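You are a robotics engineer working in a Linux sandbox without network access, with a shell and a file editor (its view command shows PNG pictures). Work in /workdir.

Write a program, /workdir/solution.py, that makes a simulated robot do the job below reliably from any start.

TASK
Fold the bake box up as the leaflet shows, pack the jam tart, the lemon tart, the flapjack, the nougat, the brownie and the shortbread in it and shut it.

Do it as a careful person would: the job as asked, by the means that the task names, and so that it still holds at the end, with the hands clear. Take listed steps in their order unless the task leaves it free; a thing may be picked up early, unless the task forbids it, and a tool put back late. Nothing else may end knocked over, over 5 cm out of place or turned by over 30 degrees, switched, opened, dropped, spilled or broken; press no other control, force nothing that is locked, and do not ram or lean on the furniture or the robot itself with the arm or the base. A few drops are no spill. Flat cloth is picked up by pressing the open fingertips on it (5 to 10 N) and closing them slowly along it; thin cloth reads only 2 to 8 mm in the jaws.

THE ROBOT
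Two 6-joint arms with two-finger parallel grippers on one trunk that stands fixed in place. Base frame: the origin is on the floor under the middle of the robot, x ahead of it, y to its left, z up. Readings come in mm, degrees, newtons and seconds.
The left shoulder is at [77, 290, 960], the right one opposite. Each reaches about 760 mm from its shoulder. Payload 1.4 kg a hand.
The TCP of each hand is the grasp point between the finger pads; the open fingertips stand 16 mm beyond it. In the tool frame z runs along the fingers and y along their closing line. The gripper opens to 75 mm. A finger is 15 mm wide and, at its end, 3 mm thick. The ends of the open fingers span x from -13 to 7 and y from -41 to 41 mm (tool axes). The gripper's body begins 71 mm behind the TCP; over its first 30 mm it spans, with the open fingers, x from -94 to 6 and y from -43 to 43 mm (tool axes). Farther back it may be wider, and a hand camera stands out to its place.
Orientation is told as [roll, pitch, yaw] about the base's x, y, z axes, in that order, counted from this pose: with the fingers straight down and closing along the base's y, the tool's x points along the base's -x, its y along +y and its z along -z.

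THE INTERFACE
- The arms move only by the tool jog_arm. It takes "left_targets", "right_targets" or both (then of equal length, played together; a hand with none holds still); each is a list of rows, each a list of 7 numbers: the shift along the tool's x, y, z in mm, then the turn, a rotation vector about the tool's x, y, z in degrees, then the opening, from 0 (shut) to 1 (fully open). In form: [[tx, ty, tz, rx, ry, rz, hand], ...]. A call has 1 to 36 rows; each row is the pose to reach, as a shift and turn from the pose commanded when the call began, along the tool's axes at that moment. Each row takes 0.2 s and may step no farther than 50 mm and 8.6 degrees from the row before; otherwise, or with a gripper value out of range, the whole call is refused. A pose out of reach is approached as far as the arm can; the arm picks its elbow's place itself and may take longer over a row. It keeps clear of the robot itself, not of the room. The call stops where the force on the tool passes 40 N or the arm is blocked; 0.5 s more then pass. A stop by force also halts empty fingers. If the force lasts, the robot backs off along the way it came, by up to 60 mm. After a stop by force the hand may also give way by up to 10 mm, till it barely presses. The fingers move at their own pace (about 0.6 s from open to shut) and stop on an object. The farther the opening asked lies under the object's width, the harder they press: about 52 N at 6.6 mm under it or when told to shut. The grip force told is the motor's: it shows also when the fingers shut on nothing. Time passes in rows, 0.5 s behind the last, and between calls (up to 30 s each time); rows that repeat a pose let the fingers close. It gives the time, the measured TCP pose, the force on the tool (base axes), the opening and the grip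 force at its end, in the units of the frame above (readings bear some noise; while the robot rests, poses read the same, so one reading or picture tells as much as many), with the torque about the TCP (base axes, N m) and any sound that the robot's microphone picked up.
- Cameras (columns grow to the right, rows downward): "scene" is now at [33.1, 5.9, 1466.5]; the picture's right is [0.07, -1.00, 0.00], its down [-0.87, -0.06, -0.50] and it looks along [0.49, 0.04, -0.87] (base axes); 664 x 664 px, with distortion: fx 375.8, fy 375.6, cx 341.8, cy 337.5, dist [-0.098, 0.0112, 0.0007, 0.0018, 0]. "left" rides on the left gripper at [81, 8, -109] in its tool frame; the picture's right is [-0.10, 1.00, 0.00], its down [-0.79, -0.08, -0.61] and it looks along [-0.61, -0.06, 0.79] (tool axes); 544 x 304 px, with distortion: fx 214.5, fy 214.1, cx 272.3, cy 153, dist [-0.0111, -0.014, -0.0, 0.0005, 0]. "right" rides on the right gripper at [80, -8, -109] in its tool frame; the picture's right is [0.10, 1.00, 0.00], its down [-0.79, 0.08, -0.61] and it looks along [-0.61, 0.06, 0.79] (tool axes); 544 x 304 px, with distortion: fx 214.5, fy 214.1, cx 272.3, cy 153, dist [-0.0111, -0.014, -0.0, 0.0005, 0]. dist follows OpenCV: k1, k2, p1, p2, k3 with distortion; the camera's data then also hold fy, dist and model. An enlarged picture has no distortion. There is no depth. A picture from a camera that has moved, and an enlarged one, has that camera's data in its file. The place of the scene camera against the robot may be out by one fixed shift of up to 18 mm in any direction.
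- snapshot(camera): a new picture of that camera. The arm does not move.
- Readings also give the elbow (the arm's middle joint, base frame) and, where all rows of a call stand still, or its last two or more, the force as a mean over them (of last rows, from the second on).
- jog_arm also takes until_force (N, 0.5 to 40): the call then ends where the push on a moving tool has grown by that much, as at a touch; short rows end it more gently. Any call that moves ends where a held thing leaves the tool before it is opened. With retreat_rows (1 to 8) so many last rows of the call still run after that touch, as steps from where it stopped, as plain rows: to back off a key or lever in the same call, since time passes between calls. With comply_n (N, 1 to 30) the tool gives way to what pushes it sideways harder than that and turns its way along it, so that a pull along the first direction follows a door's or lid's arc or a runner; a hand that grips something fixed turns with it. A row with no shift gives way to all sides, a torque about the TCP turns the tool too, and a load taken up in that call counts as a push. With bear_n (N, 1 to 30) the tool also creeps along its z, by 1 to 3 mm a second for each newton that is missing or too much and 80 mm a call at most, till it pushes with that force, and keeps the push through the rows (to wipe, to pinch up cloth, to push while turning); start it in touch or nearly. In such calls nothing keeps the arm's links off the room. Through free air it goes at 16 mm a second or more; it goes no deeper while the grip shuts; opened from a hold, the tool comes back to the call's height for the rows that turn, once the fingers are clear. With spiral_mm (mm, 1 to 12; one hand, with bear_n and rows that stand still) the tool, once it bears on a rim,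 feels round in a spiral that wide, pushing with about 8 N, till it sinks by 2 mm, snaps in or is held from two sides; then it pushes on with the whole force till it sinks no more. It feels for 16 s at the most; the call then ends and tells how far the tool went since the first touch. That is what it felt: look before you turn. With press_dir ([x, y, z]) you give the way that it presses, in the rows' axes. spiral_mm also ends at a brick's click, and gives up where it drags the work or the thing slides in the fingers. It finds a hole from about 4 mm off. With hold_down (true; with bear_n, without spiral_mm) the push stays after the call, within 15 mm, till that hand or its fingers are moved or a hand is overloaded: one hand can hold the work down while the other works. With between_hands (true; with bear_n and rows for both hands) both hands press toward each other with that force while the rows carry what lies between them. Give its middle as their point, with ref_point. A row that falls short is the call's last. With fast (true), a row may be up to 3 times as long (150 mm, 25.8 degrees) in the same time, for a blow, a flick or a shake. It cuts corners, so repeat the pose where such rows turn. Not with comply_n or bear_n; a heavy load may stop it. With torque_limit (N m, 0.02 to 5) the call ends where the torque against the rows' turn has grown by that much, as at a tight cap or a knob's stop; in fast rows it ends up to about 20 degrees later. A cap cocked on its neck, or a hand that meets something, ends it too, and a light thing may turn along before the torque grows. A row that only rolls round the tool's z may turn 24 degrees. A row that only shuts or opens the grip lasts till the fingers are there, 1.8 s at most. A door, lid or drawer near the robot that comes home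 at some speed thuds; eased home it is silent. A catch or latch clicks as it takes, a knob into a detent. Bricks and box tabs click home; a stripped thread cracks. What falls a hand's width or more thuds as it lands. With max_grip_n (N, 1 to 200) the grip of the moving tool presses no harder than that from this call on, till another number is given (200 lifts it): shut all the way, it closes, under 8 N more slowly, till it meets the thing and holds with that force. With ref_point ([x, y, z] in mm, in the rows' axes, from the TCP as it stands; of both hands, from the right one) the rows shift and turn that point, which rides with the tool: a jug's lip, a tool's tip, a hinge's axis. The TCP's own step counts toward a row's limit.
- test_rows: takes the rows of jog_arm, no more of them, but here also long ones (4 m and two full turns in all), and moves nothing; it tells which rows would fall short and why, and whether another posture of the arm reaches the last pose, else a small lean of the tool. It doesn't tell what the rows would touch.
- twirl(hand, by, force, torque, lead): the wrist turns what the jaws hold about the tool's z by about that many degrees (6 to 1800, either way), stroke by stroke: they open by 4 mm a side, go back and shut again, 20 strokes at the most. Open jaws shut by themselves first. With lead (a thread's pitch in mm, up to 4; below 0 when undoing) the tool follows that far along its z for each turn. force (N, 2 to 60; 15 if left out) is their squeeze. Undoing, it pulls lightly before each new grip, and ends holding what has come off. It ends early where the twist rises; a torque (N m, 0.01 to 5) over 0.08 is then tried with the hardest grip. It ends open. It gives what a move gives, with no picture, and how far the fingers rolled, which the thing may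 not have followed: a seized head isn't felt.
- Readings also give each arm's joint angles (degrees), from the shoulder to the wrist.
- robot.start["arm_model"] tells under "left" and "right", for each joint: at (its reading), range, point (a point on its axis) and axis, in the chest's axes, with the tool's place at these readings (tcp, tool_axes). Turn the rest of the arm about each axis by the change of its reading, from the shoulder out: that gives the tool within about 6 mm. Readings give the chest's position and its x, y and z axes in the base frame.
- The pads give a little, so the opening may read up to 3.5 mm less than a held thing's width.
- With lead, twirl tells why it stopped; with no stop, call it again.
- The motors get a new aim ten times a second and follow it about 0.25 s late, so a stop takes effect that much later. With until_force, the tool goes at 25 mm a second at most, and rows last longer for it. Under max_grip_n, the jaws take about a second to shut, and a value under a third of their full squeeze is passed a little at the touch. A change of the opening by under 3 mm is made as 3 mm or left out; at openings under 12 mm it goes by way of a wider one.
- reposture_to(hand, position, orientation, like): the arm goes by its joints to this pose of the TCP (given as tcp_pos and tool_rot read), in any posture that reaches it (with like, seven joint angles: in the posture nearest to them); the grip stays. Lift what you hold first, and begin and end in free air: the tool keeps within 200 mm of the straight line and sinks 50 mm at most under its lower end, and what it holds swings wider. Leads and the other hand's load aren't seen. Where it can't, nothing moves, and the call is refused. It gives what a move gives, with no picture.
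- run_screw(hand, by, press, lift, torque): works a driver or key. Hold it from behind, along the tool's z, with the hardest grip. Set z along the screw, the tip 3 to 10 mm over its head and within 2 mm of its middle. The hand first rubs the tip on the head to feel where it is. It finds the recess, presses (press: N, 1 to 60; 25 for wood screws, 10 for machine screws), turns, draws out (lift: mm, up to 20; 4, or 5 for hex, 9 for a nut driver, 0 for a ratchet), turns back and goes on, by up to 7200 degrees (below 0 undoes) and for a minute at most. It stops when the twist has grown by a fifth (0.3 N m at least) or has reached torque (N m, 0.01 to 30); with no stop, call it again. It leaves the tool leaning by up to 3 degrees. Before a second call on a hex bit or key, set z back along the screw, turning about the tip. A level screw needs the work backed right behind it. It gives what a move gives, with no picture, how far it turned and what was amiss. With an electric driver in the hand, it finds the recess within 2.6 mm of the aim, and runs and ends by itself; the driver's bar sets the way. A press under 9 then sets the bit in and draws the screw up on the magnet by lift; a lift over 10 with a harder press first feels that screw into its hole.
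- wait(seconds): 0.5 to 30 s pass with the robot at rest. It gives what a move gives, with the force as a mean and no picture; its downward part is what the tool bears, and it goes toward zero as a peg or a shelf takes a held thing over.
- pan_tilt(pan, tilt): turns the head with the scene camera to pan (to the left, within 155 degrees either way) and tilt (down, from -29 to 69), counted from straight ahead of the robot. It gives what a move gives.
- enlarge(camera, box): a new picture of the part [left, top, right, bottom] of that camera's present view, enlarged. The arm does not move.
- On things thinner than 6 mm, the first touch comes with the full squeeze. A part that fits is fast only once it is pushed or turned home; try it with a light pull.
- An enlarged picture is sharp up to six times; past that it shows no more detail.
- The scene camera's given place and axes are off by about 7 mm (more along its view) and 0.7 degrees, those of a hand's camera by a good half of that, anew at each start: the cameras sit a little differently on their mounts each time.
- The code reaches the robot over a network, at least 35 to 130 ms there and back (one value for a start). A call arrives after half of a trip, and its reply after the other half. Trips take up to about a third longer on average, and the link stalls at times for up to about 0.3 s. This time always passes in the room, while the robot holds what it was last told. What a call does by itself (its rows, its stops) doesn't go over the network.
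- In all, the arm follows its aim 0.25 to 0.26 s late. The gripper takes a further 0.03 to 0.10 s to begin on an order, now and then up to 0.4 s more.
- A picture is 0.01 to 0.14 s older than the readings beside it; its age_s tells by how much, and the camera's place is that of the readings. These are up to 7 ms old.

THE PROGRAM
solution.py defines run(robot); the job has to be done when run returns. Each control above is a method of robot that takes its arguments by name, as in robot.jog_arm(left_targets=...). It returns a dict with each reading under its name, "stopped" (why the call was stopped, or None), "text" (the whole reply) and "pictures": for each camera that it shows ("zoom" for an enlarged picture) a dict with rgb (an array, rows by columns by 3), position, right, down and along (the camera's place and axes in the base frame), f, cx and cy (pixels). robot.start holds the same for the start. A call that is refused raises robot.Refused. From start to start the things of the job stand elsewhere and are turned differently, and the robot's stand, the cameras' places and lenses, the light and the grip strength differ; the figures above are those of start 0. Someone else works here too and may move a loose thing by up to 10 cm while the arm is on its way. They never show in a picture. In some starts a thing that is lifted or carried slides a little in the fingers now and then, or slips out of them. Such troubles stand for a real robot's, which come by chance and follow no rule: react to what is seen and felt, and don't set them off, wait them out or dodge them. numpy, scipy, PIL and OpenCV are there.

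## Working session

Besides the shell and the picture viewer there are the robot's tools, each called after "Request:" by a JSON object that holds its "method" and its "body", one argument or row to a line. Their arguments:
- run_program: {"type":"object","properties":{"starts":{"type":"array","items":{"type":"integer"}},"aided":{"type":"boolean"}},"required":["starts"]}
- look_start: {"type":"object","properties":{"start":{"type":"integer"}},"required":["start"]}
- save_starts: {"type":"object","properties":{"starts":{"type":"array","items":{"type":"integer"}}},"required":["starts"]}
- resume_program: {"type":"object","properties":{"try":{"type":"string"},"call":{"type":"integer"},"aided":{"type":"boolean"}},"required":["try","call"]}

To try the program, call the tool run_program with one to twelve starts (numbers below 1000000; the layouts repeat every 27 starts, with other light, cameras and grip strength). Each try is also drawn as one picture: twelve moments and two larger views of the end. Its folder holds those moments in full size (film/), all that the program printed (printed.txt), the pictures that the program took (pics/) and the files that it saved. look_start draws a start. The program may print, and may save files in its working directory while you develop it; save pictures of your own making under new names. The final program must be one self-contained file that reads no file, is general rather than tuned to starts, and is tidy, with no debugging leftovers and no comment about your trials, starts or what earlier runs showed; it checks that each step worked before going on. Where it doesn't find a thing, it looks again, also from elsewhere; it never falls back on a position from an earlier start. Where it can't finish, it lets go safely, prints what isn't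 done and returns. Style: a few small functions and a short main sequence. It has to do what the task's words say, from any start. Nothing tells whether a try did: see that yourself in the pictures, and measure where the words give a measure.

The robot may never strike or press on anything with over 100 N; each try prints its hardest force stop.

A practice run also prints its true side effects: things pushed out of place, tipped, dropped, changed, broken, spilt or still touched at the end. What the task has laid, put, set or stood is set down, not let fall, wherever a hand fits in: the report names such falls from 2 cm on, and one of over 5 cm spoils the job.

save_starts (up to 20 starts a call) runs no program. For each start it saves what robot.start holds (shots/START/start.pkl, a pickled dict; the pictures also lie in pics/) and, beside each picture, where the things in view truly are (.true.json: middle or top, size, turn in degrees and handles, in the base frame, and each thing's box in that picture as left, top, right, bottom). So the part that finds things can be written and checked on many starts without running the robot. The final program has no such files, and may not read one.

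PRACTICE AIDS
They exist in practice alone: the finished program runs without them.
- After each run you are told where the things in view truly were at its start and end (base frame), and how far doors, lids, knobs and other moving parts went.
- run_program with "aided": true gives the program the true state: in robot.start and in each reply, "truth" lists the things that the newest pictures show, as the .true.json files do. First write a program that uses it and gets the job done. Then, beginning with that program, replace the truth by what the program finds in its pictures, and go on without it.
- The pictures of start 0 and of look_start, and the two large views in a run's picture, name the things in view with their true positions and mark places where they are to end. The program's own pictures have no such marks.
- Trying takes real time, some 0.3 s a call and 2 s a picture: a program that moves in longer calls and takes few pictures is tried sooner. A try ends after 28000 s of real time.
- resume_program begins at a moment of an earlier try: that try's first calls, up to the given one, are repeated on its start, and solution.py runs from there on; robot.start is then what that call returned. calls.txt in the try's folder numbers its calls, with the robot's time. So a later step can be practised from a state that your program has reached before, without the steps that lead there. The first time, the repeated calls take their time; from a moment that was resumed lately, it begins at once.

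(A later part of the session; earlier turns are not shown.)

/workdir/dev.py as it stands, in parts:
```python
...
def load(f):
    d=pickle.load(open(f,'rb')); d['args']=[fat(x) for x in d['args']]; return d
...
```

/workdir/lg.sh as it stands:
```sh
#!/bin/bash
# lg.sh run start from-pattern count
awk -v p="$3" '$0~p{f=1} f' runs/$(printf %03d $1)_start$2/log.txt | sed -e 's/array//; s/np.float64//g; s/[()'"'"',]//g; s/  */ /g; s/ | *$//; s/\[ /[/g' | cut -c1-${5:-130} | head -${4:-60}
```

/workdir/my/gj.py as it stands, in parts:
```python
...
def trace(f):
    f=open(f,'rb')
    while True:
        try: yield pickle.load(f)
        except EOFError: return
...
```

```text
truly, at the start (base frame, mm): bake box middle [559.0, 244.0, 741.0], turned 32.0 degrees; jam tart middle [459.0, -244.0, 752.0], turned -14.0 degrees; bake box inside top [558.0, 246.0, 743.0], turned 32.0 degrees; lemon tart middle [531.0, -269.0, 752.0], turned -26.0 degrees; flapjack middle [484.0, -174.0, 753.0], turned -15.0 degrees; nougat middle [555.0, -199.0, 754.0], turned -22.0 degrees; brownie middle [508.0, -103.0, 754.0], turned -11.0 degrees; shortbread middle [580.0, -128.0, 752.0], turned -24.0 degrees; bake box left side middle [462.0, 183.0, 741.0], turned to 0.0 degrees (shut 90.0, open 0.0); bake box left back ear middle [409.0, 267.0, 741.0], turned to 0.0 degrees (shut 90.0, open 0.0); baking tray middle [520.0, -186.0, 744.0], turned -19.0 degrees; bake box left front ear middle [517.0, 96.0, 741.0], turned to -0.0 degrees (shut 90.0, open 0.0); bake box left lid wing middle [364.0, 356.0, 741.0], turned to 0.0 degrees (shut 90.0, open 0.0); bake box back wall middle [505.0, 329.0, 741.0], turned to -0.0 degrees (shut 90.0, open 0.0); bake box front wall middle [613.0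, 160.0, 741.0], turned to -0.0 degrees (shut 90.0, open 0.0); bake box wall top middle [627.0, 137.0, 741.0], turned to -0.0 degrees (shut 90.0, open 0.0)
truly, at the end (base frame, mm): bake box middle [559.0, 244.0, 741.0], turned 32.0 degrees; jam tart middle [489.0, -239.0, 752.0], turned -13.0 degrees; bake box inside top [558.0, 246.0, 743.0], turned 32.0 degrees; lemon tart middle [542.0, -271.0, 752.0], turned -21.0 degrees; flapjack middle [503.0, -173.0, 753.0], turned -21.0 degrees; nougat middle [560.0, -197.0, 754.0], turned -22.0 degrees; brownie middle [517.0, -101.0, 754.0], turned -13.0 degrees; shortbread middle [593.0, -129.0, 752.0], turned -21.0 degrees; baking tray middle [518.0, -186.0, 744.0], turned -19.0 degrees; bake box left front ear middle [517.0, 96.0, 741.0], turned to -0.0 degrees (shut 90.0, open 0.0); bake box inner wall middle [641.0, 115.0, 741.0], turned to 0.0 degrees (shut 90.0, open 0.0); bake box wall top middle [627.0, 137.0, 741.0], turned to -0.0 degrees (shut 90.0, open 0.0); bake box lid flap middle [406.0, 486.0, 741.0], turned to 0.0 degrees (shut 90.0, open 0.0); bake box front wall middle [613.0, 160.0, 741.0], turned to -0.0 degrees (shut 90.0, open 0.0); bake box left lid wing middle [364.0, 356.0, 741.0], turned to 0.0 degrees (shut 90.0, open 0.0); bake box lid middle [455.0, 409.0, 741.0], turned to 0.0 degrees (shut 90.0, open 0.0)
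truly, parts that move: bake box left side turns from 90 (shut) to 0 (open) degrees: 0 at the start, 0 to 0 on the way, 0 at the end; bake box left back ear turns from 90 (shut) to 0 (open) degrees: 0 at the start, 0 to 0 on the way, 0 at the end; bake box left front ear turns from 90 (shut) to 0 (open) degrees: -0 at the start, -0 to -0 on the way, -0 at the end; bake box left lid wing turns from 90 (shut) to 0 (open) degrees: 0 at the start, 0 to 0 on the way, 0 at the end; bake box back wall turns from 90 (shut) to 0 (open) degrees: -0 at the start, -0 to -0 on the way, -0 at the end; bake box front wall turns from 90 (shut) to 0 (open) degrees: -0 at the start, -0 to -0 on the way, -0 at the end; bake box wall top turns from 90 (shut) to 0 (open) degrees: -0 at the start, -0 to -0 on the way, -0 at the end; bake box lid flap turns from 90 (shut) to 0 (open) degrees: 0 at the start, 0 to 0 on the way, 0 at the end
ja:a le:b fl:c no:a br:b sh:c

start 277: the program ran to its end; ended at 888 s after 667 calls; force stops 0; side effects: flapjack was let fall 5 cm into its place; picture: runs/090_start277/film.png
truly, at the start (base frame, mm): bake box middle [506.0, 220.0, 741.0], turned 11.0 degrees; jam tart middle [516.0, -231.0, 752.0], turned -14.0 degrees; bake box inside top [505.0, 221.0, 743.0], turned 11.0 degrees; lemon tart middle [588.0, -256.0, 752.0], turned -26.0 degrees; flapjack middle [541.0, -160.0, 753.0], turned -15.0 degrees; nougat middle [613.0, -186.0, 754.0], turned -22.0 degrees; brownie middle [566.0, -90.0, 754.0], turned -11.0 degrees; shortbread middle [638.0, -115.0, 752.0], turned -24.0 degrees; bake box left side middle [393.0, 197.0, 741.0], turned to 0.0 degrees (shut 90.0, open 0.0); bake box left front ear middle [413.0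, 97.0, 741.0], turned to -0.0 degrees (shut 90.0, open 0.0); bake box left back ear middle [374.0, 295.0, 741.0], turned to 0.0 degrees (shut 90.0, open 0.0); bake box front wall middle [525.0, 121.0, 741.0], turned to -0.0 degrees (shut 90.0, open 0.0); bake box wall top middle [530.0, 95.0, 741.0], turned to -0.0 degrees (shut 90.0, open 0.0); bake box inner wall middle [535.0, 69.0, 741.0], turned to 0.0 degrees (shut 90.0, open 0.0); bake box back wall middle [486.0, 318.0, 741.0], turned to -0.0 degrees (shut 90.0, open 0.0); bake box left lid wing middle [365.0, 394.0, 741.0], turned to 0.0 degrees (shut 90.0, open 0.0)
truly, at the end (base frame, mm): bake box middle [506.0, 220.0, 741.0], turned 11.0 degrees; jam tart middle [521.0, -243.0, 752.0], turned -29.0 degrees; bake box inside top [505.0, 221.0, 743.0], turned 11.0 degrees; lemon tart middle [591.0, -215.0, 752.0], turned -22.0 degrees; flapjack middle [535.0, -176.0, 753.0], turned -22.0 degrees; nougat middle [635.0, -182.0, 754.0], turned -21.0 degrees; brownie middle [588.0, -81.0, 754.0], turned -11.0 degrees; shortbread middle [638.0, -104.0, 752.0], turned -34.0 degrees; baking tray middle [579.0, -173.0, 744.0], turned -19.0 degrees; bake box inner wall middle [535.0, 69.0, 741.0], turned to 0.0 degrees (shut 90.0, open 0.0); bake box wall top middle [530.0, 95.0, 741.0], turned to -0.0 degrees (shut 90.0, open 0.0); bake box front wall middle [525.0, 121.0, 741.0], turned to -0.0 degrees (shut 90.0, open 0.0); bake box right front ear middle [638.0, 141.0, 741.0], turned to -0.0 degrees (shut 90.0, open 0.0); bake box left lid wing middle [365.0, 394.0, 741.0], turned to 0.0 degrees (shut 90.0, open 0.0); bake box left front ear middle [413.0, 97.0, 741.0], turned to -0.0 degrees (shut 90.0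, open 0.0); bake box lid flap middle [451.0, 500.0, 741.0], turned to 0.0 degrees (shut 90.0, open 0.0)
truly, parts that move: bake box left side turns from 90 (shut) to 0 (open) degrees: 0 at the start, 0 to 0 on the way, 0 at the end; bake box left front ear turns from 90 (shut) to 0 (open) degrees: -0 at the start, -0 to -0 on the way, -0 at the end; bake box left back ear turns from 90 (shut) to 0 (open) degrees: 0 at the start, 0 to 0 on the way, 0 at the end; bake box front wall turns from 90 (shut) to 0 (open) degrees: -0 at the start, -0 to -0 on the way, -0 at the end; bake box wall top turns from 90 (shut) to 0 (open) degrees: -0 at the start, -0 to -0 on the way, -0 at the end; bake box inner wall turns from 90 (shut) to 0 (open) degrees: 0 at the start, 0 to 0 on the way, 0 at the end; bake box back wall turns from 90 (shut) to 0 (open) degrees: -0 at the start, -0 to -0 on the way, -0 at the end; bake box left lid wing turns from 90 (shut) to 0 (open) degrees: 0 at the start, 0 to 0 on the way, 0 at the end
ja:a le:b fl:c no:a br:b sh:c

start 278: the program ran to its end; ended at 991 s after 708 calls; force stops 0; side effects: flapjack was let fall 2 cm into its place; picture: runs/090_start278/film.png
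truly, at the start (base frame, mm): bake box middle [478.0, 137.0, 741.0], turned -43.0 degrees; jam tart middle [523.0, -313.0, 752.0], turned 38.0 degrees; bake box inside top [479.0, 139.0, 743.0], turned -43.0 degrees; lemon tart middle [587.0, -271.0, 752.0], turned 26.0 degrees; flapjack middle [483.0, -250.0, 753.0], turned 37.0 degrees; nougat middle [547.0, -208.0, 754.0], turned 30.0 degrees; brownie middle [442.0, -187.0, 754.0], turned 41.0 degrees; shortbread middle [506.0, -145.0, 752.0], turned 28.0 degrees; bake box inner wall middle [373.0, 25.0, 741.0], turned to 0.0 degrees (shut 90.0, open 0.0); bake box left front ear middle [324.0, 141.0, 741.0], turned to -0.0 degrees (shut 90.0, open 0.0); bake box wall top middle [391.0, 44.0, 741.0], turned to -0.0 degrees (shut 90.0, open 0.0); bake box front wall middle [409.0, 64.0, 741.0], turned to -0.0 degrees (shut 90.0, open 0.0); bake box left side middle [393.0, 216.0, 741.0], turned to 0.0 degrees (shut 90.0, open 0.0); bake box right front ear middle [492.0, -16.0, 741.0], turned to -0.0 degrees (shut 90.0, open 0.0); bake box right side middle [562.0, 59.0, 741.0], turned to 0.0 degrees (shut 90.0, open 0.0); bake box left back ear middle [461.0, 289.0, 741.0], turned to 0.0 degrees (shut 90.0, open 0.0)
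truly, at the end (base frame, mm): bake box middle [478.0, 137.0, 741.0], turned -43.0 degrees; jam tart middle [526.0, -318.0, 752.0], turned 39.0 degrees; bake box inside top [479.0, 139.0, 743.0], turned -43.0 degrees; lemon tart middle [602.0, -266.0, 752.0], turned 31.0 degrees; flapjack middle [509.0, -253.0, 753.0], turned 42.0 degrees; nougat middle [564.0, -200.0, 754.0], turned 30.0 degrees; brownie middle [449.0, -190.0, 754.0], turned 42.0 degrees; shortbread middle [521.0, -138.0, 752.0], turned 26.0 degrees; baking tray middle [515.0, -229.0, 744.0], turned 33.0 degrees; bake box right front ear middle [492.0, -16.0, 741.0], turned to -0.0 degrees (shut 90.0, open 0.0); bake box right side middle [562.0, 59.0, 741.0], turned to 0.0 degrees (shut 90.0, open 0.0); bake box inner wall middle [373.0, 25.0, 741.0], turned to 0.0 degrees (shut 90.0, open 0.0); bake box wall top middle [391.0, 44.0, 741.0], turned to -0.0 degrees (shut 90.0, open 0.0); bake box front wall middle [409.0, 64.0, 741.0], turned to -0.0 degrees (shut 90.0, open 0.0); bake box right back ear middle [630.0, 132.0, 741.0], turned to 0.0 degrees (shut 90.0, open 0.0); bake box left front ear middle [324.0, 141.0, 741.0], turned to -0.0 degrees (shut 90.0, open 0.0)
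truly, parts that move: bake box inner wall turns from 90 (shut) to 0 (open) degrees: 0 at the start, 0 to 0 on the way, 0 at the end; bake box left front ear turns from 90 (shut) to 0 (open) degrees: -0 at the start, -0 to -0 on the way, -0 at the end; bake box wall top turns from 90 (shut) to 0 (open) degrees: -0 at the start, -0 to -0 on the way, -0 at the end; bake box front wall turns from 90 (shut) to 0 (open) degrees: -0 at the start, -0 to -0 on the way, -0 at the end; bake box left side turns from 90 (shut) to 0 (open) degrees: 0 at the start, 0 to 0 on the way, 0 at the end; bake box right front ear turns from 90 (shut) to 0 (open) degrees: -0 at the start, -0 to -0 on the way, -0 at the end; bake box right side turns from 90 (shut) to 0 (open) degrees: 0 at the start, 0 to 0 on the way, 0 at the end; bake box left back ear turns from 90 (shut) to 0 (open) degrees: 0 at the start, 0 to 0 on the way, 0 at the end
ja:c le:a fl:b no:c br:a sh:b

start 279: the program ran to its end; ended at 960 s after 667 calls; force stops 0; side effects: jam tart was let fall 2 cm into its place; shortbread was let fall 2 cm into its place; picture: runs/090_start279/film.png
truly, at the start (base frame, mm): bake box middle [374.0, 188.0, 741.0], turned -71.0 degrees; jam tart middle [424.0, -38.0, 752.0], turned -85.0 degrees; bake box inside top [376.0, 189.0, 743.0], turned -71.0 degrees; lemon tart middle [424.0, -114.0, 752.0], turned -97.0 degrees; flapjack middle [499.0, -38.0, 753.0], turned -86.0 degrees; nougat middle [499.0, -114.0, 754.0], turned -93.0 degrees; brownie middle [574.0, -37.0, 754.0], turned -82.0 degrees; shortbread middle [574.0, -113.0, 752.0], turned -95.0 degrees; bake box front wall middle [279.0, 156.0, 741.0], turned to -0.0 degrees (shut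 90.0, open 0.0); bake box wall top middle [254.0, 147.0, 741.0], turned to -0.0 degrees (shut 90.0, open 0.0); bake box inner wall middle [229.0, 139.0, 741.0], turned to -0.0 degrees (shut 90.0, open 0.0); bake box left front ear middle [240.0, 264.0, 741.0], turned to -0.0 degrees (shut 90.0, open 0.0); baking tray middle [499.0, -76.0, 744.0], turned -90.0 degrees; bake box right front ear middle [314.0, 46.0, 741.0], turned to -0.0 degrees (shut 90.0, open 0.0); bake box left side middle [337.0, 297.0, 741.0], turned to 0.0 degrees (shut 90.0, open 0.0); bake box right side middle [411.0, 79.0, 741.0], turned to 0.0 degrees (shut 90.0, open 0.0)
truly, at the end (base frame, mm): bake box middle [374.0, 188.0, 741.0], turned -71.0 degrees; jam tart middle [440.0, -13.0, 752.0], turned -89.0 degrees; bake box inside top [376.0, 189.0, 743.0], turned -71.0 degrees; lemon tart middle [425.0, -125.0, 752.0], turned -99.0 degrees; flapjack middle [503.0, -19.0, 753.0], turned -85.0 degrees; nougat middle [510.0, -119.0, 754.0], turned -94.0 degrees; brownie middle [592.0, -30.0, 754.0], turned -79.0 degrees; shortbread middle [583.0, -111.0, 752.0], turned -94.0 degrees; baking tray middle [499.0, -76.0, 744.0], turned -90.0 degrees; bake box right back ear middle [505.0, 111.0, 741.0], turned to 0.0 degrees (shut 90.0, open 0.0); bake box right side middle [411.0, 79.0, 741.0], turned to 0.0 degrees (shut 90.0, open 0.0); bake box right lid wing middle [595.0, 152.0, 741.0], turned to 0.0 degrees (shut 90.0, open 0.0); bake box right front ear middle [314.0, 46.0, 741.0], turned to -0.0 degrees (shut 90.0, open 0.0); bake box left side middle [337.0, 297.0, 741.0], turned to 0.0 degrees (shut 90.0, open 0.0); bake box back wall middle [469.0, 220.0, 741.0], turned to -0.0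 degrees (shut 90.0, open 0.0); bake box left front ear middle [240.0, 264.0, 741.0], turned to -0.0 degrees (shut 90.0, open 0.0)
truly, parts that move: bake box front wall turns from 90 (shut) to 0 (open) degrees: -0 at the start, -0 to -0 on the way, -0 at the end; bake box wall top turns from 90 (shut) to 0 (open) degrees: -0 at the start, -0 to -0 on the way, -0 at the end; bake box inner wall turns from 90 (shut) to 0 (open) degrees: -0 at the start, -0 to -0 on the way, -0 at the end; bake box left front ear turns from 90 (shut) to 0 (open) degrees: -0 at the start, -0 to -0 on the way, -0 at the end; bake box right front ear turns from 90 (shut) to 0 (open) degrees: -0 at the start, -0 to -0 on the way, -0 at the end; bake box left side turns from 90 (shut) to 0 (open) degrees: 0 at the start, 0 to 0 on the way, 0 at the end; bake box right side turns from 90 (shut) to 0 (open) degrees: 0 at the start, 0 to 0 on the way, 0 at the end; bake box left back ear turns from 90 (shut) to 0 (open) degrees: 0 at the start, 0 to 0 on the way, 0 at the end
ja:c le:a fl:b no:c br:a sh:b

start 281: the program ran to its end; ended at 911 s after 667 calls; force stops 0; side effects: nougat was let fall 2 cm into its place; shortbread was let fall 2 cm into its place; picture: runs/090_start281/film.png
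truly, at the start (base frame, mm): bake box middle [394.0, 178.0, 741.0], turned -37.0 degrees; jam tart middle [528.0, -101.0, 752.0], turned -163.0 degrees; bake box inside top [395.0, 179.0, 743.0], turned -37.0 degrees; lemon tart middle [454.0, -116.0, 752.0], turned -175.0 degrees; flapjack middle [543.0, -174.0, 753.0], turned -164.0 degrees; nougat middle [469.0, -190.0, 754.0], turned -171.0 degrees; brownie middle [558.0, -248.0, 754.0], turned -160.0 degrees; shortbread middle [484.0, -263.0, 752.0], turned -173.0 degrees; bake box inner wall middle [300.0, 56.0, 741.0], turned to 0.0 degrees (shut 90.0, open 0.0); bake box wall top middle [316.0, 77.0, 741.0], turned to -0.0 degrees (shut 90.0, open 0.0); bake box front wall middle [333.0, 98.0, 741.0], turned to -0.0 degrees (shut 90.0, open 0.0); bake box left front ear middle [240.0, 167.0, 741.0], turned to -0.0 degrees (shut 90.0, open 0.0); bake box right front ear middle [423.0, 27.0, 741.0], turned to -0.0 degrees (shut 90.0, open 0.0); bake box left side middle [302.0, 248.0, 741.0], turned to 0.0 degrees (shut 90.0, open 0.0); baking tray middle [506.0, -182.0, 744.0], turned -168.0 degrees; bake box right side middle [485.0, 108.0, 741.0], turned to 0.0 degrees (shut 90.0, open 0.0)
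truly, at the end (base frame, mm): bake box middle [394.0, 178.0, 741.0], turned -37.0 degrees; jam tart middle [525.0, -109.0, 752.0], turned -164.0 degrees; bake box inside top [395.0, 179.0, 743.0], turned -37.0 degrees; lemon tart middle [458.0, -136.0, 752.0], turned 175.0 degrees; flapjack middle [560.0, -167.0, 753.0], turned -160.0 degrees; nougat middle [490.0, -184.0, 754.0], turned -169.0 degrees; brownie middle [565.0, -248.0, 754.0], turned -155.0 degrees; shortbread middle [506.0, -261.0, 752.0], turned -175.0 degrees; baking tray middle [506.0, -182.0, 744.0], turned -168.0 degrees; bake box right front ear middle [423.0, 27.0, 741.0], turned to -0.0 degrees (shut 90.0, open 0.0); bake box left back ear middle [363.0, 327.0, 741.0], turned to 0.0 degrees (shut 90.0, open 0.0); bake box left lid wing middle [431.0, 399.0, 741.0], turned to 0.0 degrees (shut 90.0, open 0.0); bake box inner wall middle [300.0, 56.0, 741.0], turned to 0.0 degrees (shut 90.0, open 0.0); bake box right side middle [485.0, 108.0, 741.0], turned to 0.0 degrees (shut 90.0, open 0.0); bake box left side middle [302.0, 248.0, 741.0], turned to 0.0 degrees (shut 90.0, open 0.0); bake box wall top middle [316.0, 77.0, 741.0], turned to -0.0 degrees (shut 90.0, open 0.0)
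truly, parts that move: bake box inner wall turns from 90 (shut) to 0 (open) degrees: 0 at the start, 0 to 0 on the way, 0 at the end; bake box wall top turns from 90 (shut) to 0 (open) degrees: -0 at the start, -0 to -0 on the way, -0 at the end; bake box front wall turns from 90 (shut) to 0 (open) degrees: -0 at the start, -0 to -0 on the way, -0 at the end; bake box left front ear turns from 90 (shut) to 0 (open) degrees: -0 at the start, -0 to -0 on the way, -0 at the end; bake box right front ear turns from 90 (shut) to 0 (open) degrees: -0 at the start, -0 to -0 on the way, -0 at the end; bake box left side turns from 90 (shut) to 0 (open) degrees: 0 at the start, 0 to 0 on the way, 0 at the end; bake box right side turns from 90 (shut) to 0 (open) degrees: 0 at the start, 0 to 0 on the way, 0 at the end; bake box left back ear turns from 90 (shut) to 0 (open) degrees: 0 at the start, 0 to 0 on the way, 0 at the end
ja:a le:b fl:c no:a br:b sh:c

start 243: the program ran to its end; ended at 1008 s after 708 calls; force stops 0; side effects: shortbread was let fall 2 cm into its place; picture: runs/090_start243/film.png
truly, at the start (base frame, mm): bake box middle [484.0, 207.0, 741.0], turned -30.0 degrees; jam tart middle [346.0, -189.0, 752.0], turned -56.0 degrees; bake box inside top [485.0, 208.0, 743.0], turned -30.0 degrees; lemon tart middle [382.0, -256.0, 752.0], turned -68.0 degrees; flapjack middle [412.0, -153.0, 753.0], turned -57.0 degrees; nougat middle [448.0, -220.0, 754.0], turned -64.0 degrees; brownie middle [478.0, -117.0, 754.0], turned -53.0 degrees; shortbread middle [514.0, -184.0, 752.0], turned -66.0 degrees; baking tray middle [430.0, -187.0, 744.0], turned -61.0 degrees; bake box left front ear middle [333.0, 176.0, 741.0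], turned to -0.0 degrees (shut 90.0, open 0.0); bake box inner wall middle [406.0, 74.0, 741.0], turned to 0.0 degrees (shut 90.0, open 0.0); bake box wall top middle [420.0, 97.0, 741.0], turned to -0.0 degrees (shut 90.0, open 0.0); bake box front wall middle [433.0, 120.0, 741.0], turned to -0.0 degrees (shut 90.0, open 0.0); bake box left side middle [384.0, 265.0, 741.0], turned to 0.0 degrees (shut 90.0, open 0.0); bake box right front ear middle [531.0, 60.0, 741.0], turned to -0.0 degrees (shut 90.0, open 0.0); bake box right side middle [583.0, 149.0, 741.0], turned to 0.0 degrees (shut 90.0, open 0.0)
truly, at the end (base frame, mm): bake box middle [484.0, 207.0, 741.0], turned -30.0 degrees; jam tart middle [372.0, -196.0, 752.0], turned -44.0 degrees; bake box inside top [485.0, 208.0, 743.0], turned -30.0 degrees; lemon tart middle [380.0, -262.0, 752.0], turned -80.0 degrees; flapjack middle [419.0, -148.0, 753.0], turned -51.0 degrees; nougat middle [451.0, -219.0, 754.0], turned -66.0 degrees; brownie middle [476.0, -107.0, 754.0], turned -52.0 degrees; shortbread middle [517.0, -180.0, 752.0], turned -65.0 degrees; baking tray middle [430.0, -186.0, 744.0], turned -61.0 degrees; bake box right front ear middle [531.0, 60.0, 741.0], turned to -0.0 degrees (shut 90.0, open 0.0); bake box inner wall middle [406.0, 74.0, 741.0], turned to 0.0 degrees (shut 90.0, open 0.0); bake box wall top middle [420.0, 97.0, 741.0], turned to -0.0 degrees (shut 90.0, open 0.0); bake box front wall middle [433.0, 120.0, 741.0], turned to -0.0 degrees (shut 90.0, open 0.0); bake box right side middle [583.0, 149.0, 741.0], turned to 0.0 degrees (shut 90.0, open 0.0); bake box left back ear middle [435.0, 351.0, 741.0], turned to 0.0 degrees (shut 90.0, open 0.0); bake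 box left lid wing middle [493.0, 431.0, 741.0], turned to 0.0 degrees (shut 90.0, open 0.0)
truly, parts that move: bake box left front ear turns from 90 (shut) to 0 (open) degrees: -0 at the start, -0 to -0 on the way, -0 at the end; bake box inner wall turns from 90 (shut) to 0 (open) degrees: 0 at the start, 0 to 0 on the way, 0 at the end; bake box wall top turns from 90 (shut) to 0 (open) degrees: -0 at the start, -0 to -0 on the way, -0 at the end; bake box front wall turns from 90 (shut) to 0 (open) degrees: -0 at the start, -0 to -0 on the way, -0 at the end; bake box left side turns from 90 (shut) to 0 (open) degrees: 0 at the start, 0 to 0 on the way, 0 at the end; bake box right front ear turns from 90 (shut) to 0 (open) degrees: -0 at the start, -0 to -0 on the way, -0 at the end; bake box right side turns from 90 (shut) to 0 (open) degrees: 0 at the start, 0 to 0 on the way, 0 at the end; bake box left back ear turns from 90 (shut) to 0 (open) degrees: 0 at the start, 0 to 0 on the way, 0 at the end
ja:a le:b fl:c no:a br:b sh:c
```

```bash
cd /workdir; cat > my/gs4.py <<'E'
import glob,collections,sys,numpy as np
R=collections.defaultdict(list)
for f in sorted(glob.glob('/workdir/runs/090_*/log.txt')):
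    for l in open(f):
        if l.startswith('R '):
            _,m,n,rest=l.split(' ',3)
            for i,r in enumerate(rest.split('|')):
                v=np.array([tuple(map(float,t.strip('!').split('/'))) for t in r.split()])
                R[m].append(np.r_[v.ravel(),i,'!' in r])
q=[1,10,50,90,97,100]
for m,v in sorted(R.items()):
    v=np.array(v); ok=np.abs(v[:,2])<1.5
    print(m,len(v),ok.sum()); v=v[ok]
    for i,t in ((3,'closed'),(6,'lifted')):
        print('  ',t,'depth',np.percentile(v[:,i],q).round(1),'force',np.percentile(v[:,i+1],q).round(1),'z',np.percentile(v[:,i+2],q).round(1))
    held=v[:,8]>8
    print('   held',held.mean().round(3),'first3',held[v[:,9]<3].mean().round(3),'stops',v[:,10].sum(), 'f>5',(v[:,[4,7]].max(1)>5).sum())
    for lo,hi in((0,.3),(.3,.6),(.6,1),(1,1.5),(1.5,99)):
        k=(v[:,4]>=lo)&(v[:,4]<hi); print('     f',lo,k.sum(),held[k].mean().round(2) if k.sum() else '')
E
python3 my/gs4.py; grep -h '^R ' runs/090_start27[126]/log.txt | cut -c1-420 | head -16
```

```text
a 336 336
   closed depth [1.7 2.5 2.9 5.  5.4 5.5] force [0.  0.  0.1 0.8 1.8 3.5] z [0. 0. 0. 0. 0. 1.]
   lifted depth [1.8 2.5 3.  5.2 5.5 5.5] force [0.  0.  0.1 0.8 1.9 3.2] z [ 0.  0.  0. 19. 25. 31.]
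   held 0.107 first3 0.316 stops 11.0 f>5 0
     f 0 298 0.0
     f 0.3 3 0.33
     f 0.6 2 1.0
     f 1 13 0.92
     f 1.5 20 1.0
b 334 326
   closed depth [1.8 3.1 5.2 6.  6.2 6.3] force [ 0.   0.   0.1  1.1  2.6 17.3] z [0. 0. 0. 0. 0. 1.]
   lifted depth [1.8 3.  5.1 5.9 6.2 6.3] force [0.  0.  0.1 1.4 2.7 5.3] z [ 0.  0.  0. 21. 26. 29.]
   held 0.113 first3 0.336 stops 6.0 f>5 1
     f 0 285 0.0
     f 0.3 2 0.0
     f 0.6 3 1.0
     f 1 8 1.0
     f 1.5 28 0.93
c 343 343
   closed depth [1.8 3.8 5.8 6.7 6.8 7. ] force [0.  0.  0.1 0.9 2.3 5.6] z [0. 0. 0. 0. 0. 1.]
   lifted depth [1.8 3.7 5.6 6.6 6.8 7. ] force [0.  0.  0.1 0.7 2.1 5.4] z [ 0.   0.   0.  20.8 26.  29. ]
   held 0.105 first3 0.313 stops 4.0 f>5 2
     f 0 305 0.0
     f 0.3 2 0.5
     f 0.6 3 1.0
     f 1 6 1.0
     f 1.5 27 0.96
R a ja -1.0/0.1/0.0 2.8/1.3/1.0 2.8/1.6/24.0 | -0.3/0.0/0.0 2.8/0.0/0.0 2.8/0.1/0.0 | -0.3/0.0/0.0 2.8/0.1/0.0 2.8/0.1/0.0 | -0.3/0.1/0.0 2.8/0.1/0.0 2.8/0.1/0.0 | -0.3/0.0/0.0 2.8/0.0/0.0 2.8/0.0/0.0 | -0.3/0.1/0.0 2.8/0.1/0.0 2.8/0.1/0.0 | -0.3/0.2/0.0 2.8/0.0/0.0 2.8/0.0/0.0 | -0.3/0.0/0.0 3.9/0.1/0.0 3.9/0.0/0.0 | -0.3/0.0/0.0 2.8/0.0/0.0 2.8/0.0/0.0
R c ja -1.0/0.1/0.0 2.8/0.9/1.0 2.8/1.7/21.0 | -0.2/0.2/0.0 6.8/0.1/0.0 4.7/0.1/0.0 | -0.2/0.1/0.0 5.8/0.0/0.0 5.8/0.2/0.0 | -0.2/0.0/0.0 5.8/0.0/0.0 5.8/0.1/0.0 | -0.2/0.0/0.0 5.8/0.1/0.0 5.8/0.2/0.0 | -0.2/0.1/0.0 5.8/0.1/0.0 5.8/0.0/0.0 | -0.2/0.1/0.0 5.8/0.0/0.0 5.8/0.2/0.0 | -0.2/0.1/0.0 5.8/0.0/0.0 5.8/0.0/0.0 | -0.2/0.2/0.0 6.7/0.1/0.0 5.8/1.5/0.0
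R a ja -0.9/0.1/0.0 3.2/0.4/0.0! 3.0/1.2/22.0 | -0.9/0.0/0.0 3.0/0.0/0.0 3.0/0.1/0.0 | -0.9/0.0/0.0 5.1/0.0/0.0 4.8/0.1/0.0 | -0.6/0.1/0.0 2.5/0.0/0.0 2.5/0.1/0.0 | -0.6/0.0/0.0 2.5/0.1/0.0 2.5/0.0/0.0 | -0.6/0.0/0.0 2.3/1.4/0.0 2.3/0.0/0.0 | -0.8/0.0/0.0 3.2/0.1/0.0 3.2/0.0/0.0 | -0.8/0.0/0.0 5.3/0.0/0.0 5.3/0.0/0.0 | -0.6/0.1/0.0 2.5/0.0/0.0 5.3/0.1/0.0
R a ja -0.8/0.0/0.0 3.2/1.5/0.0! 3.2/1.0/22.0 | -0.8/0.1/0.0 2.3/0.1/0.0 5.3/0.0/0.0 | -0.8/0.1/0.0 3.2/0.1/0.0 3.2/0.1/0.0 | -0.8/0.1/0.0 2.3/0.2/0.0 5.5/0.0/0.0 | -0.6/0.1/0.0 5.1/0.0/0.0 3.4/0.1/0.0 | -0.6/0.0/0.0 5.5/0.1/0.0 5.1/0.0/0.0 | -0.9/0.1/0.0 3.0/0.2/0.0 3.0/0.0/0.0 | -0.9/0.1/0.0 3.0/0.0/0.0 3.0/0.0/0.0 | -0.9/0.0/0.0 5.1/0.0/0.0 5.1/0.1/0.0
R b le -0.9/0.0/0.0 2.7/1.9/1.0 2.7/1.4/26.0 | -0.4/0.0/0.0 5.7/0.1/0.0 2.7/0.0/0.0 | -0.2/0.0/0.0 5.9/0.1/0.0 3.0/0.0/0.0 | -0.2/0.1/0.0 5.7/0.1/0.0 2.9/2.0/0.0 | -0.2/0.1/0.0 5.7/0.1/0.0 6.1/0.1/0.0 | -0.8/0.0/0.0 5.1/0.0/0.0 5.1/0.1/0.0 | -0.8/0.1/0.0 5.1/0.1/0.0 5.1/0.1/0.0 | -0.8/0.0/0.0 5.1/0.1/0.0 5.1/0.0/0.0 | -0.8/0.1/0.0 5.1/0.0/0.0 5.1/0.1/0.0
R b le -0.4/0.0/0.0 3.2/1.9/0.0 3.2/1.8/26.0 | -0.8/0.0/0.0 5.3/0.2/0.0 5.3/0.1/0.0 | -0.8/0.0/0.0 5.3/0.1/0.0 5.3/0.2/0.0 | -0.8/0.0/0.0 5.3/0.1/0.0 5.3/0.0/0.0 | -0.8/0.2/0.0 5.3/0.1/0.0 5.3/0.0/0.0 | -0.8/0.1/0.0 5.3/0.1/0.0 5.3/0.1/0.0 | -0.8/0.2/0.0 3.2/0.1/0.0 3.2/0.1/0.0 | -0.8/0.1/0.0 5.3/0.1/0.0 5.3/0.1/0.0 | -0.8/0.2/0.0 3.2/0.1/0.0 3.2/0.0/0.0
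R c fl -0.8/0.0/0.0 1.9/1.7/0.0 1.9/1.7/26.0 | -0.2/0.0/0.0 3.8/0.0/0.0 3.8/0.0/0.0 | -0.2/0.1/0.0 5.9/0.0/0.0 5.9/0.0/0.0 | -0.2/0.0/0.0 5.9/0.1/0.0 5.9/0.0/0.0 | -0.2/0.1/0.0 5.9/0.1/0.0 5.9/0.0/0.0 | -0.2/0.0/0.0 5.9/0.1/0.0 5.9/0.1/0.0 | -0.2/0.1/0.0 5.9/0.1/0.0 5.9/0.1/0.0 | -0.2/0.1/0.0 5.9/0.0/0.0 5.9/0.0/0.0 | -0.2/0.1/0.0 5.9/0.2/0.0 5.9/0.1/0.0
R c fl -1.0/0.0/0.0 1.6/1.7/0.0 1.6/1.9/25.0 | -0.3/0.0/0.0 5.8/0.1/0.0 5.8/0.1/0.0 | -0.3/0.1/0.0 6.7/0.0/0.0 3.7/0.1/0.0 | -0.1/0.0/0.0 6.9/0.2/0.0 6.7/0.1/0.0 | -0.3/0.0/0.0 6.7/0.1/0.0 6.7/0.1/0.0 | -0.5/0.0/0.0 6.6/0.0/0.0 6.6/0.1/0.0 | -0.5/0.0/0.0 5.4/0.0/0.0 5.4/0.1/0.0 | -0.5/0.2/0.0 5.6/0.1/0.0 5.6/0.0/0.0 | -0.5/0.0/0.0 5.6/0.0/0.0 5.6/0.1/0.0
R a no -1.0/0.2/0.0 2.8/2.2/0.0 2.6/2.4/26.0 | -0.5/0.1/0.0 3.5/0.2/0.0 3.5/0.0/0.0 | -0.5/0.0/0.0 3.5/0.1/0.0 3.5/0.0/0.0 | -0.5/0.0/0.0 3.5/0.1/0.0 3.5/0.0/0.0 | -0.5/0.0/0.0 3.5/0.1/0.0 3.5/0.1/0.0 | -0.5/0.1/0.0 2.6/0.0/0.0 2.6/0.1/0.0 | -0.5/0.0/0.0 3.5/0.0/0.0 3.5/0.0/0.0 | -0.5/0.1/0.0 3.5/0.1/0.0 3.5/0.0/0.0 | -0.5/0.0/0.0 3.5/0.0/0.0 3.5/0.1/0.0
R a no -0.9/0.0/0.0 2.8/2.5/0.0 2.8/2.2/26.0 | -0.3/0.2/0.0 2.8/0.0/0.0 2.8/0.0/0.0 | -0.3/0.1/0.0 2.8/0.1/0.0 2.8/0.1/0.0 | -0.3/0.0/0.0 2.8/0.0/0.0 2.8/0.1/0.0 | -0.3/0.1/0.0 2.8/0.0/0.0 2.8/0.1/0.0 | -0.3/0.0/0.0 3.7/0.0/0.0 3.7/0.1/0.0 | -0.3/0.1/0.0 2.8/0.1/0.0 2.8/0.1/0.0 | -0.3/0.0/0.0 3.7/0.0/0.0 3.7/0.2/0.0 | -0.3/0.0/0.0 3.7/0.1/0.0 3.7/0.0/0.0
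R b br -0.2/0.4/0.0 2.3/17.3/0.0 4.8/5.3/0.0!
R b br -0.4/0.1/0.0 3.2/2.7/0.0 3.2/3.0/27.0 | -0.8/0.0/0.0 5.1/0.1/0.0 5.1/0.1/0.0 | -0.8/0.0/0.0 5.1/0.1/0.0 5.1/0.1/0.0 | -0.8/0.0/0.0 5.1/0.0/0.0 5.1/0.0/0.0 | -0.8/0.1/0.0 5.3/0.1/0.0 5.3/0.0/0.0 | -0.8/0.0/0.0 3.2/0.0/0.0 3.2/0.0/0.0 | -0.8/0.0/0.0 5.3/0.0/0.0 5.3/0.1/0.0 | -0.8/0.1/0.0 5.3/0.0/0.0 5.3/0.0/0.0 | -0.8/0.0/0.0 5.3/0.1/0.0 5.3/0.1/0.0
R c sh -0.6/0.0/0.0 3.0/2.3/0.0 3.0/1.7/27.0 | -0.1/0.1/0.0 6.0/0.0/0.0 6.0/0.1/0.0 | -0.1/0.0/0.0 6.0/0.0/0.0 6.0/0.0/0.0 | -0.1/0.1/0.0 6.0/0.0/0.0 6.0/0.0/0.0 | -0.1/0.1/0.0 6.0/0.0/0.0 6.0/0.0/0.0 | -0.1/0.0/0.0 3.9/0.0/0.0 3.9/0.1/0.0 | -0.1/0.0/0.0 6.0/0.1/0.0 6.0/0.2/0.0 | -0.1/0.0/0.0 6.0/0.0/0.0 6.0/0.1/0.0 | -0.1/0.1/0.0 3.9/0.1/0.0 3.9/0.0/0.0
R c sh -0.8/0.1/0.0 1.8/1.2/0.0 1.8/0.5/27.0 | -0.3/0.0/0.0 6.8/0.2/0.0 6.8/0.1/0.0 | -0.5/0.1/0.0 6.6/0.1/0.0 6.6/0.1/0.0 | -0.8/0.1/0.0 6.2/0.1/0.0 6.2/0.0/0.0 | -0.8/0.1/0.0 5.2/0.1/0.0 5.2/0.0/0.0 | -0.8/0.0/0.0 6.2/0.0/0.0 6.2/0.1/0.0 | -0.8/0.1/0.0 5.2/0.2/0.0 5.2/0.2/0.0 | -0.8/0.1/0.0 6.2/0.0/0.0 6.2/0.1/0.0 | -0.8/0.1/0.0 5.2/0.0/0.0 5.2/0.0/0.0
```

```bash
cd /workdir; for m in a b c; do echo $m; grep -h "^R $m" runs/090_*/log.txt | cut -d'|' -f1 | awk '{printf "%s %s %s;  ", $3,$5,$6} NR%4==0{print ""}'; echo; done; grep -h 'took it' runs/08[4-7]_*/log.txt | awk '{d=$7; f=$NF; n++; if(d>4)a++; if(d>6.3)b++; if(d<1.4)c++; if (d>13) e++} END{print n,a,b,c,e}'; ./lg.sh 87 247 'took' 10 2>/dev/null | head
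```

```text
a
ja 2.6/1.6/0.0 2.6/1.8/21.0;  ja 2.6/1.4/1.0 2.6/1.6/22.0;  no 2.2/1.6/0.0 2.1/2.2/22.0;  no 3.8/3.3/0.0! 3.8/2.9/20.0;  
le 2.6/0.9/0.0 2.6/0.9/26.0;  le 1.8/0.1/1.0 3.4/1.1/6.0!;  br 2.8/1.8/0.0 3.0/1.9/20.0;  br 2.5/1.7/0.0 2.5/1.5/24.0;  
ja 1.8/1.3/0.0 1.8/1.5/23.0;  ja 2.9/1.2/0.0 2.7/0.8/22.0;  no 3.7/3.5/0.0! 3.7/3.1/21.0;  ja 2.8/1.3/1.0 2.8/1.6/24.0;  
fl 3.5/0.1/0.0! 3.1/0.7/20.0;  fl 5.0/0.0/0.0 5.0/0.1/0.0;  sh 1.8/1.6/0.0 1.8/1.5/25.0;  sh 2.9/3.1/0.0 2.9/2.2/26.0;  
ja 1.9/1.2/1.0 1.9/0.6/26.0;  ja 2.8/1.7/0.0 2.8/0.9/26.0;  no 2.0/1.3/0.0 2.0/1.8/26.0;  no 3.5/0.0/0.0 3.5/0.1/0.0;  
ja 3.2/0.4/0.0! 3.0/1.2/22.0;  ja 3.2/1.5/0.0! 3.2/1.0/22.0;  no 2.8/2.2/0.0 2.6/2.4/26.0;  no 2.8/2.5/0.0 2.8/2.2/26.0;  
ja 2.5/1.3/0.0 2.5/0.8/24.0;  ja 2.5/1.9/0.0! 2.5/1.0/22.0;  no 0.5/2.5/0.0 0.5/2.2/24.0;  no 2.4/2.1/0.0 2.4/1.4/18.0;  
le 1.7/1.2/1.0 1.7/0.7/31.0;  le 2.9/1.6/1.0 2.9/1.5/29.0;  br 1.7/1.3/0.0 1.7/1.0/23.0;  br 2.4/1.6/0.0 2.4/1.2/21.0;  
le 3.0/2.0/1.0 2.8/1.8/24.0;  le 2.8/1.1/1.0 2.6/1.5/24.0;  br 3.0/2.2/1.0! 3.0/2.5/25.0;  br 0.0/1.4/0.0 3.6/3.2/15.0!;  
ja 1.9/0.4/1.0 3.2/0.0/0.0!;  ja 2.1/0.8/0.0 2.1/0.6/27.0;  no 2.8/1.7/0.0 2.8/1.2/24.0;  no 2.8/1.2/0.0 2.8/1.7/24.0;  

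b
le 3.2/2.2/1.0 3.2/2.0/21.0;  le 1.8/1.1/0.0 1.8/0.9/21.0;  br 2.2/2.2/0.0 2.2/1.8/25.0;  br 2.4/2.4/0.0 2.4/2.4/25.0;  
fl 3.4/2.0/0.0 3.4/2.6/23.0;  fl 4.4/2.6/1.0 4.2/2.7/22.0;  sh 5.0/3.2/0.0! 5.0/2.9/22.0;  sh 4.8/2.2/1.0! 4.8/3.3/22.0;  
le 2.7/1.0/0.0 2.7/0.6/23.0;  le 2.9/1.6/0.0 2.9/1.6/23.0;  ja 1.7/0.9/1.0 1.7/1.3/20.0;  ja 2.0/0.8/1.0 2.0/0.9/22.0;  
no 2.6/2.0/0.0 2.6/2.0/25.0;  no 2.6/2.3/0.0 2.6/2.6/23.0;  le 2.8/1.9/1.0 2.8/1.4/26.0;  le 2.8/1.7/0.0 2.8/1.4/25.0;  
br 4.7/5.0/0.0! 4.7/4.7/23.0;  br 1.8/2.1/0.0 1.8/1.4/26.0;  le 2.7/1.9/1.0 2.7/1.4/26.0;  le 3.2/1.9/0.0 3.2/1.8/26.0;  
br 2.3/17.3/0.0 4.8/5.3/0.0!;  br 3.2/2.7/0.0 3.2/3.0/27.0;  le 1.7/1.1/0.0 1.7/0.7/26.0;  le 2.9/1.9/1.0 2.9/2.3/27.0;  
br 4.6/4.5/0.0! 4.6/4.2/21.0;  br 4.9/4.4/0.0! 4.9/4.8/21.0;  fl 3.2/2.6/0.0 3.2/2.8/24.0;  fl 1.9/1.2/0.0 1.9/1.6/25.0;  
sh 1.5/1.1/0.0 1.5/0.7/26.0;  sh 2.5/1.0/0.0 2.5/1.4/28.0;  fl 3.0/1.8/0.0 2.8/2.3/26.0;  fl 3.2/3.0/0.0 3.2/2.7/26.0;  
sh 3.0/2.4/0.0 3.0/2.1/27.0;  sh 2.0/1.2/0.0 2.0/0.9/29.0;  le 2.7/0.7/0.0 2.7/0.7/24.0;  le 2.7/1.1/1.0 2.7/1.2/26.0;  
br 3.4/2.7/0.0 3.4/2.2/24.0;  br 3.6/2.6/0.0 3.6/2.4/20.0;  
c
fl 1.7/1.0/0.0 1.7/1.0/25.0;  fl 2.5/1.7/0.0 2.5/1.4/22.0;  sh 3.0/1.9/0.0 3.0/2.0/26.0;  sh 3.4/2.0/1.0 3.4/2.7/27.0;  
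ja 3.3/1.2/0.0 3.3/1.7/24.0;  ja 1.8/1.1/0.0 1.8/0.9/26.0;  no 4.4/5.3/0.0 4.4/5.4/24.0;  no 3.0/2.5/0.0 3.0/2.0/23.0;  
fl 3.4/2.9/0.0 3.4/2.8/24.0;  fl 4.3/3.7/0.0 4.3/3.5/22.0;  ja 2.8/0.9/1.0 2.8/1.7/21.0;  le 2.0/0.3/1.0 2.0/0.6/24.0;  
le 2.4/1.2/1.0 2.4/1.5/20.0;  br 4.3/4.1/0.0 4.3/4.0/24.0;  br 5.4/0.2/0.0 5.4/0.2/0.0;  fl 2.8/1.7/0.0 2.8/1.6/26.0;  
fl 1.3/1.5/0.0 1.3/1.8/26.0;  sh 2.8/2.1/1.0 2.8/2.4/29.0;  sh 5.1/4.2/1.0! 5.1/4.5/24.0;  fl 1.9/1.7/0.0 1.9/1.7/26.0;  
fl 1.6/1.7/0.0 1.6/1.9/25.0;  sh 3.0/2.3/0.0 3.0/1.7/27.0;  sh 1.8/1.2/0.0 1.8/0.5/27.0;  fl 4.5/5.6/0.0! 4.8/4.8/22.0;  
fl 2.2/1.5/0.0 4.5/0.1/0.0!;  sh 3.0/1.7/1.0 3.0/1.6/25.0;  sh 6.0/0.1/0.0 6.0/0.0/0.0;  ja 3.2/1.5/0.0 3.2/1.2/26.0;  
ja 2.9/0.9/0.0 2.9/0.7/24.0;  no 1.9/1.7/0.0 1.9/0.7/27.0;  no 3.1/3.1/0.0 3.1/2.6/22.0;  ja 2.2/0.8/1.0 2.2/1.7/25.0;  
ja 2.4/1.1/1.0 2.4/0.8/26.0;  no 2.2/2.2/0.0 2.2/1.5/24.0;  no 2.4/3.0/0.0 2.4/2.2/25.0;  fl 2.9/1.6/0.0 2.9/1.8/24.0;  
fl 3.1/1.7/0.0 3.1/2.0/21.0;  sh 5.0/2.8/1.0! 5.0/3.4/23.0;  sh 2.4/1.5/0.0 2.4/1.0/27.0;  
218 38 7 17 4
```

```bash
cd /workdir; python3 - <<'E'
import pickle,glob,collections,re
C=collections.Counter()
for f in glob.glob('runs/090_*/trace.bin'):
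    h=open(f,'rb')
    while 1:
        try: x=pickle.load(h)
        except EOFError: break
        if x[2].get('stopped'): C[x[2]['stopped']]+=1
for k,v in C.most_common(): print(v,k)
E
grep -h -A3 'took it' runs/08[4-6]_*/log.txt | awk '/took it/{d=$7} {if(d>6||d<1.0)print}' | cut -c1-150 | head -80
```

```text
17 stopped in row 1 (right hand): the held thing left the tool; the commanded pose is now the measured one
1 stopped in row 2 (right hand): the held thing left the tool; the commanded pose is now the measured one
1 stopped in row 5 (right hand): the held thing left the tool; the commanded pose is now the measured one
1 stopped in row 3 (right hand): the held thing left the tool; the commanded pose is now the measured one
1 stopped in row 6 (right hand): the held thing left the tool; the commanded pose is now the measured one
1640 #716   took it - - -0.2 |   g 40.2 f 1
1690 #684   took it - - 42.0 |   g 0.0 f 35
1696 #688   took it - - 42.0 |   g 0.0 f 46
1702 #692   took it - - 42.0 |   g 0.0 f 0
1702 #692 TROUBLE the fingers do not close on the pastry |   
1711 #699   s55 0.92 [1 1 0]  |   
1711 #699 06:14 == pack ('jam tart',) |   
--
1981 #840   took it - - 0.8 |   g 43.2 f 2
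1608 #696   took it - - 0.2 |   g 35.8 f 6
1611 #699 STOP stopped in row 1 (right hand): the held thing left the tool; the commanded pose is now the |   g 34.6 f 7
1613 #701   took it - - -1.0 |   g 37.0 f 3
1613 #701 TROUBLE the fingers do not close on the pastry |   
1622 #709   s60 0.90 [ 0 -2  0]  |   
1622 #709 06:14 == pack ('flapjack',) |   
--
1548 #664   took it - - -1.4 |   g 37.4 f 3
1551 #668   took it - - -1.1 |   g 37.1 f 4
   TEXT stopped in row 1 (right hand): the held thing left the tool; the commanded pose is now the measured one
1554 #671 STOP stopped in row 1 (right hand): the held thing left the tool; the commanded pose is now the |   g 35.7 f 5
1556 #673   took it - - 0.3 |   g 35.7 f 6
1556 #673 TROUBLE the fingers do not close on the pastry |   
1564 #681   s56 0.88 [1 0 0]  |   
1564 #681 07:00 == pack ('flapjack',) |   
--
1580 #693   took it - - -1.1 |   g 37.1 f 3
1582 #696 STOP stopped in row 1 (right hand): the held thing left the tool; the commanded pose is now the |   g 35.7 f 6
1584 #698   took it - - 0.3 |   g 35.7 f 5
1587 #701 STOP stopped in row 1 (right hand): the held thing left the tool; the commanded pose is now the |   g 35.7 f 5
1588 #703   took it - - 0.3 |   g 35.7 f 5
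1588 #703 TROUBLE the fingers do not close on the pastry |   
1597 #711   s59 0.88 [2 0 0]  |   
1597 #711 07:00 == pack ('flapjack',) |   
--
1612 #722   took it - - -1.4 |   g 37.4 f 3
1615 #726   took it - - -1.1 |   g 37.1 f 4
1619 #730   took it - - -0.8 |   g 36.8 f 4
1619 #730 TROUBLE the fingers do not close on the pastry |   
1626 #737   s62 0.88 [1 0 0]  |   
1626 #737 07:01 == pack ('flapjack',) |   
--
1642 #749   took it - - 0.0 |   g 36.0 f 5
1645 #752 STOP stopped in row 1 (right hand): the held thing left the tool; the commanded pose is now the |   g 35.7 f 5
1647 #754   took it - - 0.6 |   g 35.4 f 18
1650 #757 STOP stopped in row 1 (right hand): the held thing left the tool; the commanded pose is now the |   g 36.8 f 0
1652 #759   took it - - -0.5 |   g 36.5 f 2
1652 #759 TROUBLE the fingers do not close on the pastry |   
1659 #763 07:02 END cpu 147 {'IW': 100, 'WT': 79, 'FW': 90, 'RFE': 90, 'LFE': 90, 'RS': 90, 'LS': 90, 'LBE': 87, 'LLW': 92, 'LID': 0, 'BW': 23, 'LF': 
--
1871 #786   took it - - 6.6 |   g 37.4 f 7
1880 #792   put |   g 36.9 f 8
1891 #796   food69 sh[0 1 1] |   
1891 #796 07:06 == shut () |   
--
1457 #630   took it - - 6.2 |   g 35.8 f 6
1467 #636   put |   g 35.4 f 5
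1476 #640   food51 br[-6 -4 -3] fl[-7 -2  1] le[ 0 -1  0] sh[-9 -3 -5] no[-10  -3  -2] |   
1476 #640 07:51 == pack ('flapjack',) |   
--
1411 #592   took it - - 42.0 |   g 0.0 f 39
1411 #592 TROUBLE the fingers do not close on the pastry |   
1424 #600   s47 0.89 [1 1 0]  |   
1424 #600 07:50 == pack ('jam tart',) |   
--
1659 #675   took it - - 6.1 |   g 35.9 f 5
1669 #681   put |   g 35.6 f 4
1679 #685   food54 fl[-5  1 -2] sh[-2  0 -3] le[-4 -3  0] no[-4  0  0] ja[-2  0  0] br[-6  3 89] |   
1679 #685 07:55 == pack ('lemon tart',) |   
--
1885 #797   took it - - 7.4 |   g 36.6 f 7
1897 #803   put |   g 36.5 f 6
1907 #807   food71 sh[1 3 1] |   
1907 #807 07:59 == shut () |   
--
1584 #674   took it - - 6.6 |   g 35.4 f 5
1595 #680   put |   g 35.4 f 4
1604 #684   food54 sh[ 9  0 -3] fl[12 -1  3] le[15  1  0] no[10  1  0] br[10 -1 -1] ja[-3 -3  0] |   
1604 #684 07:53 == pack ('lemon tart',) |   
--
```

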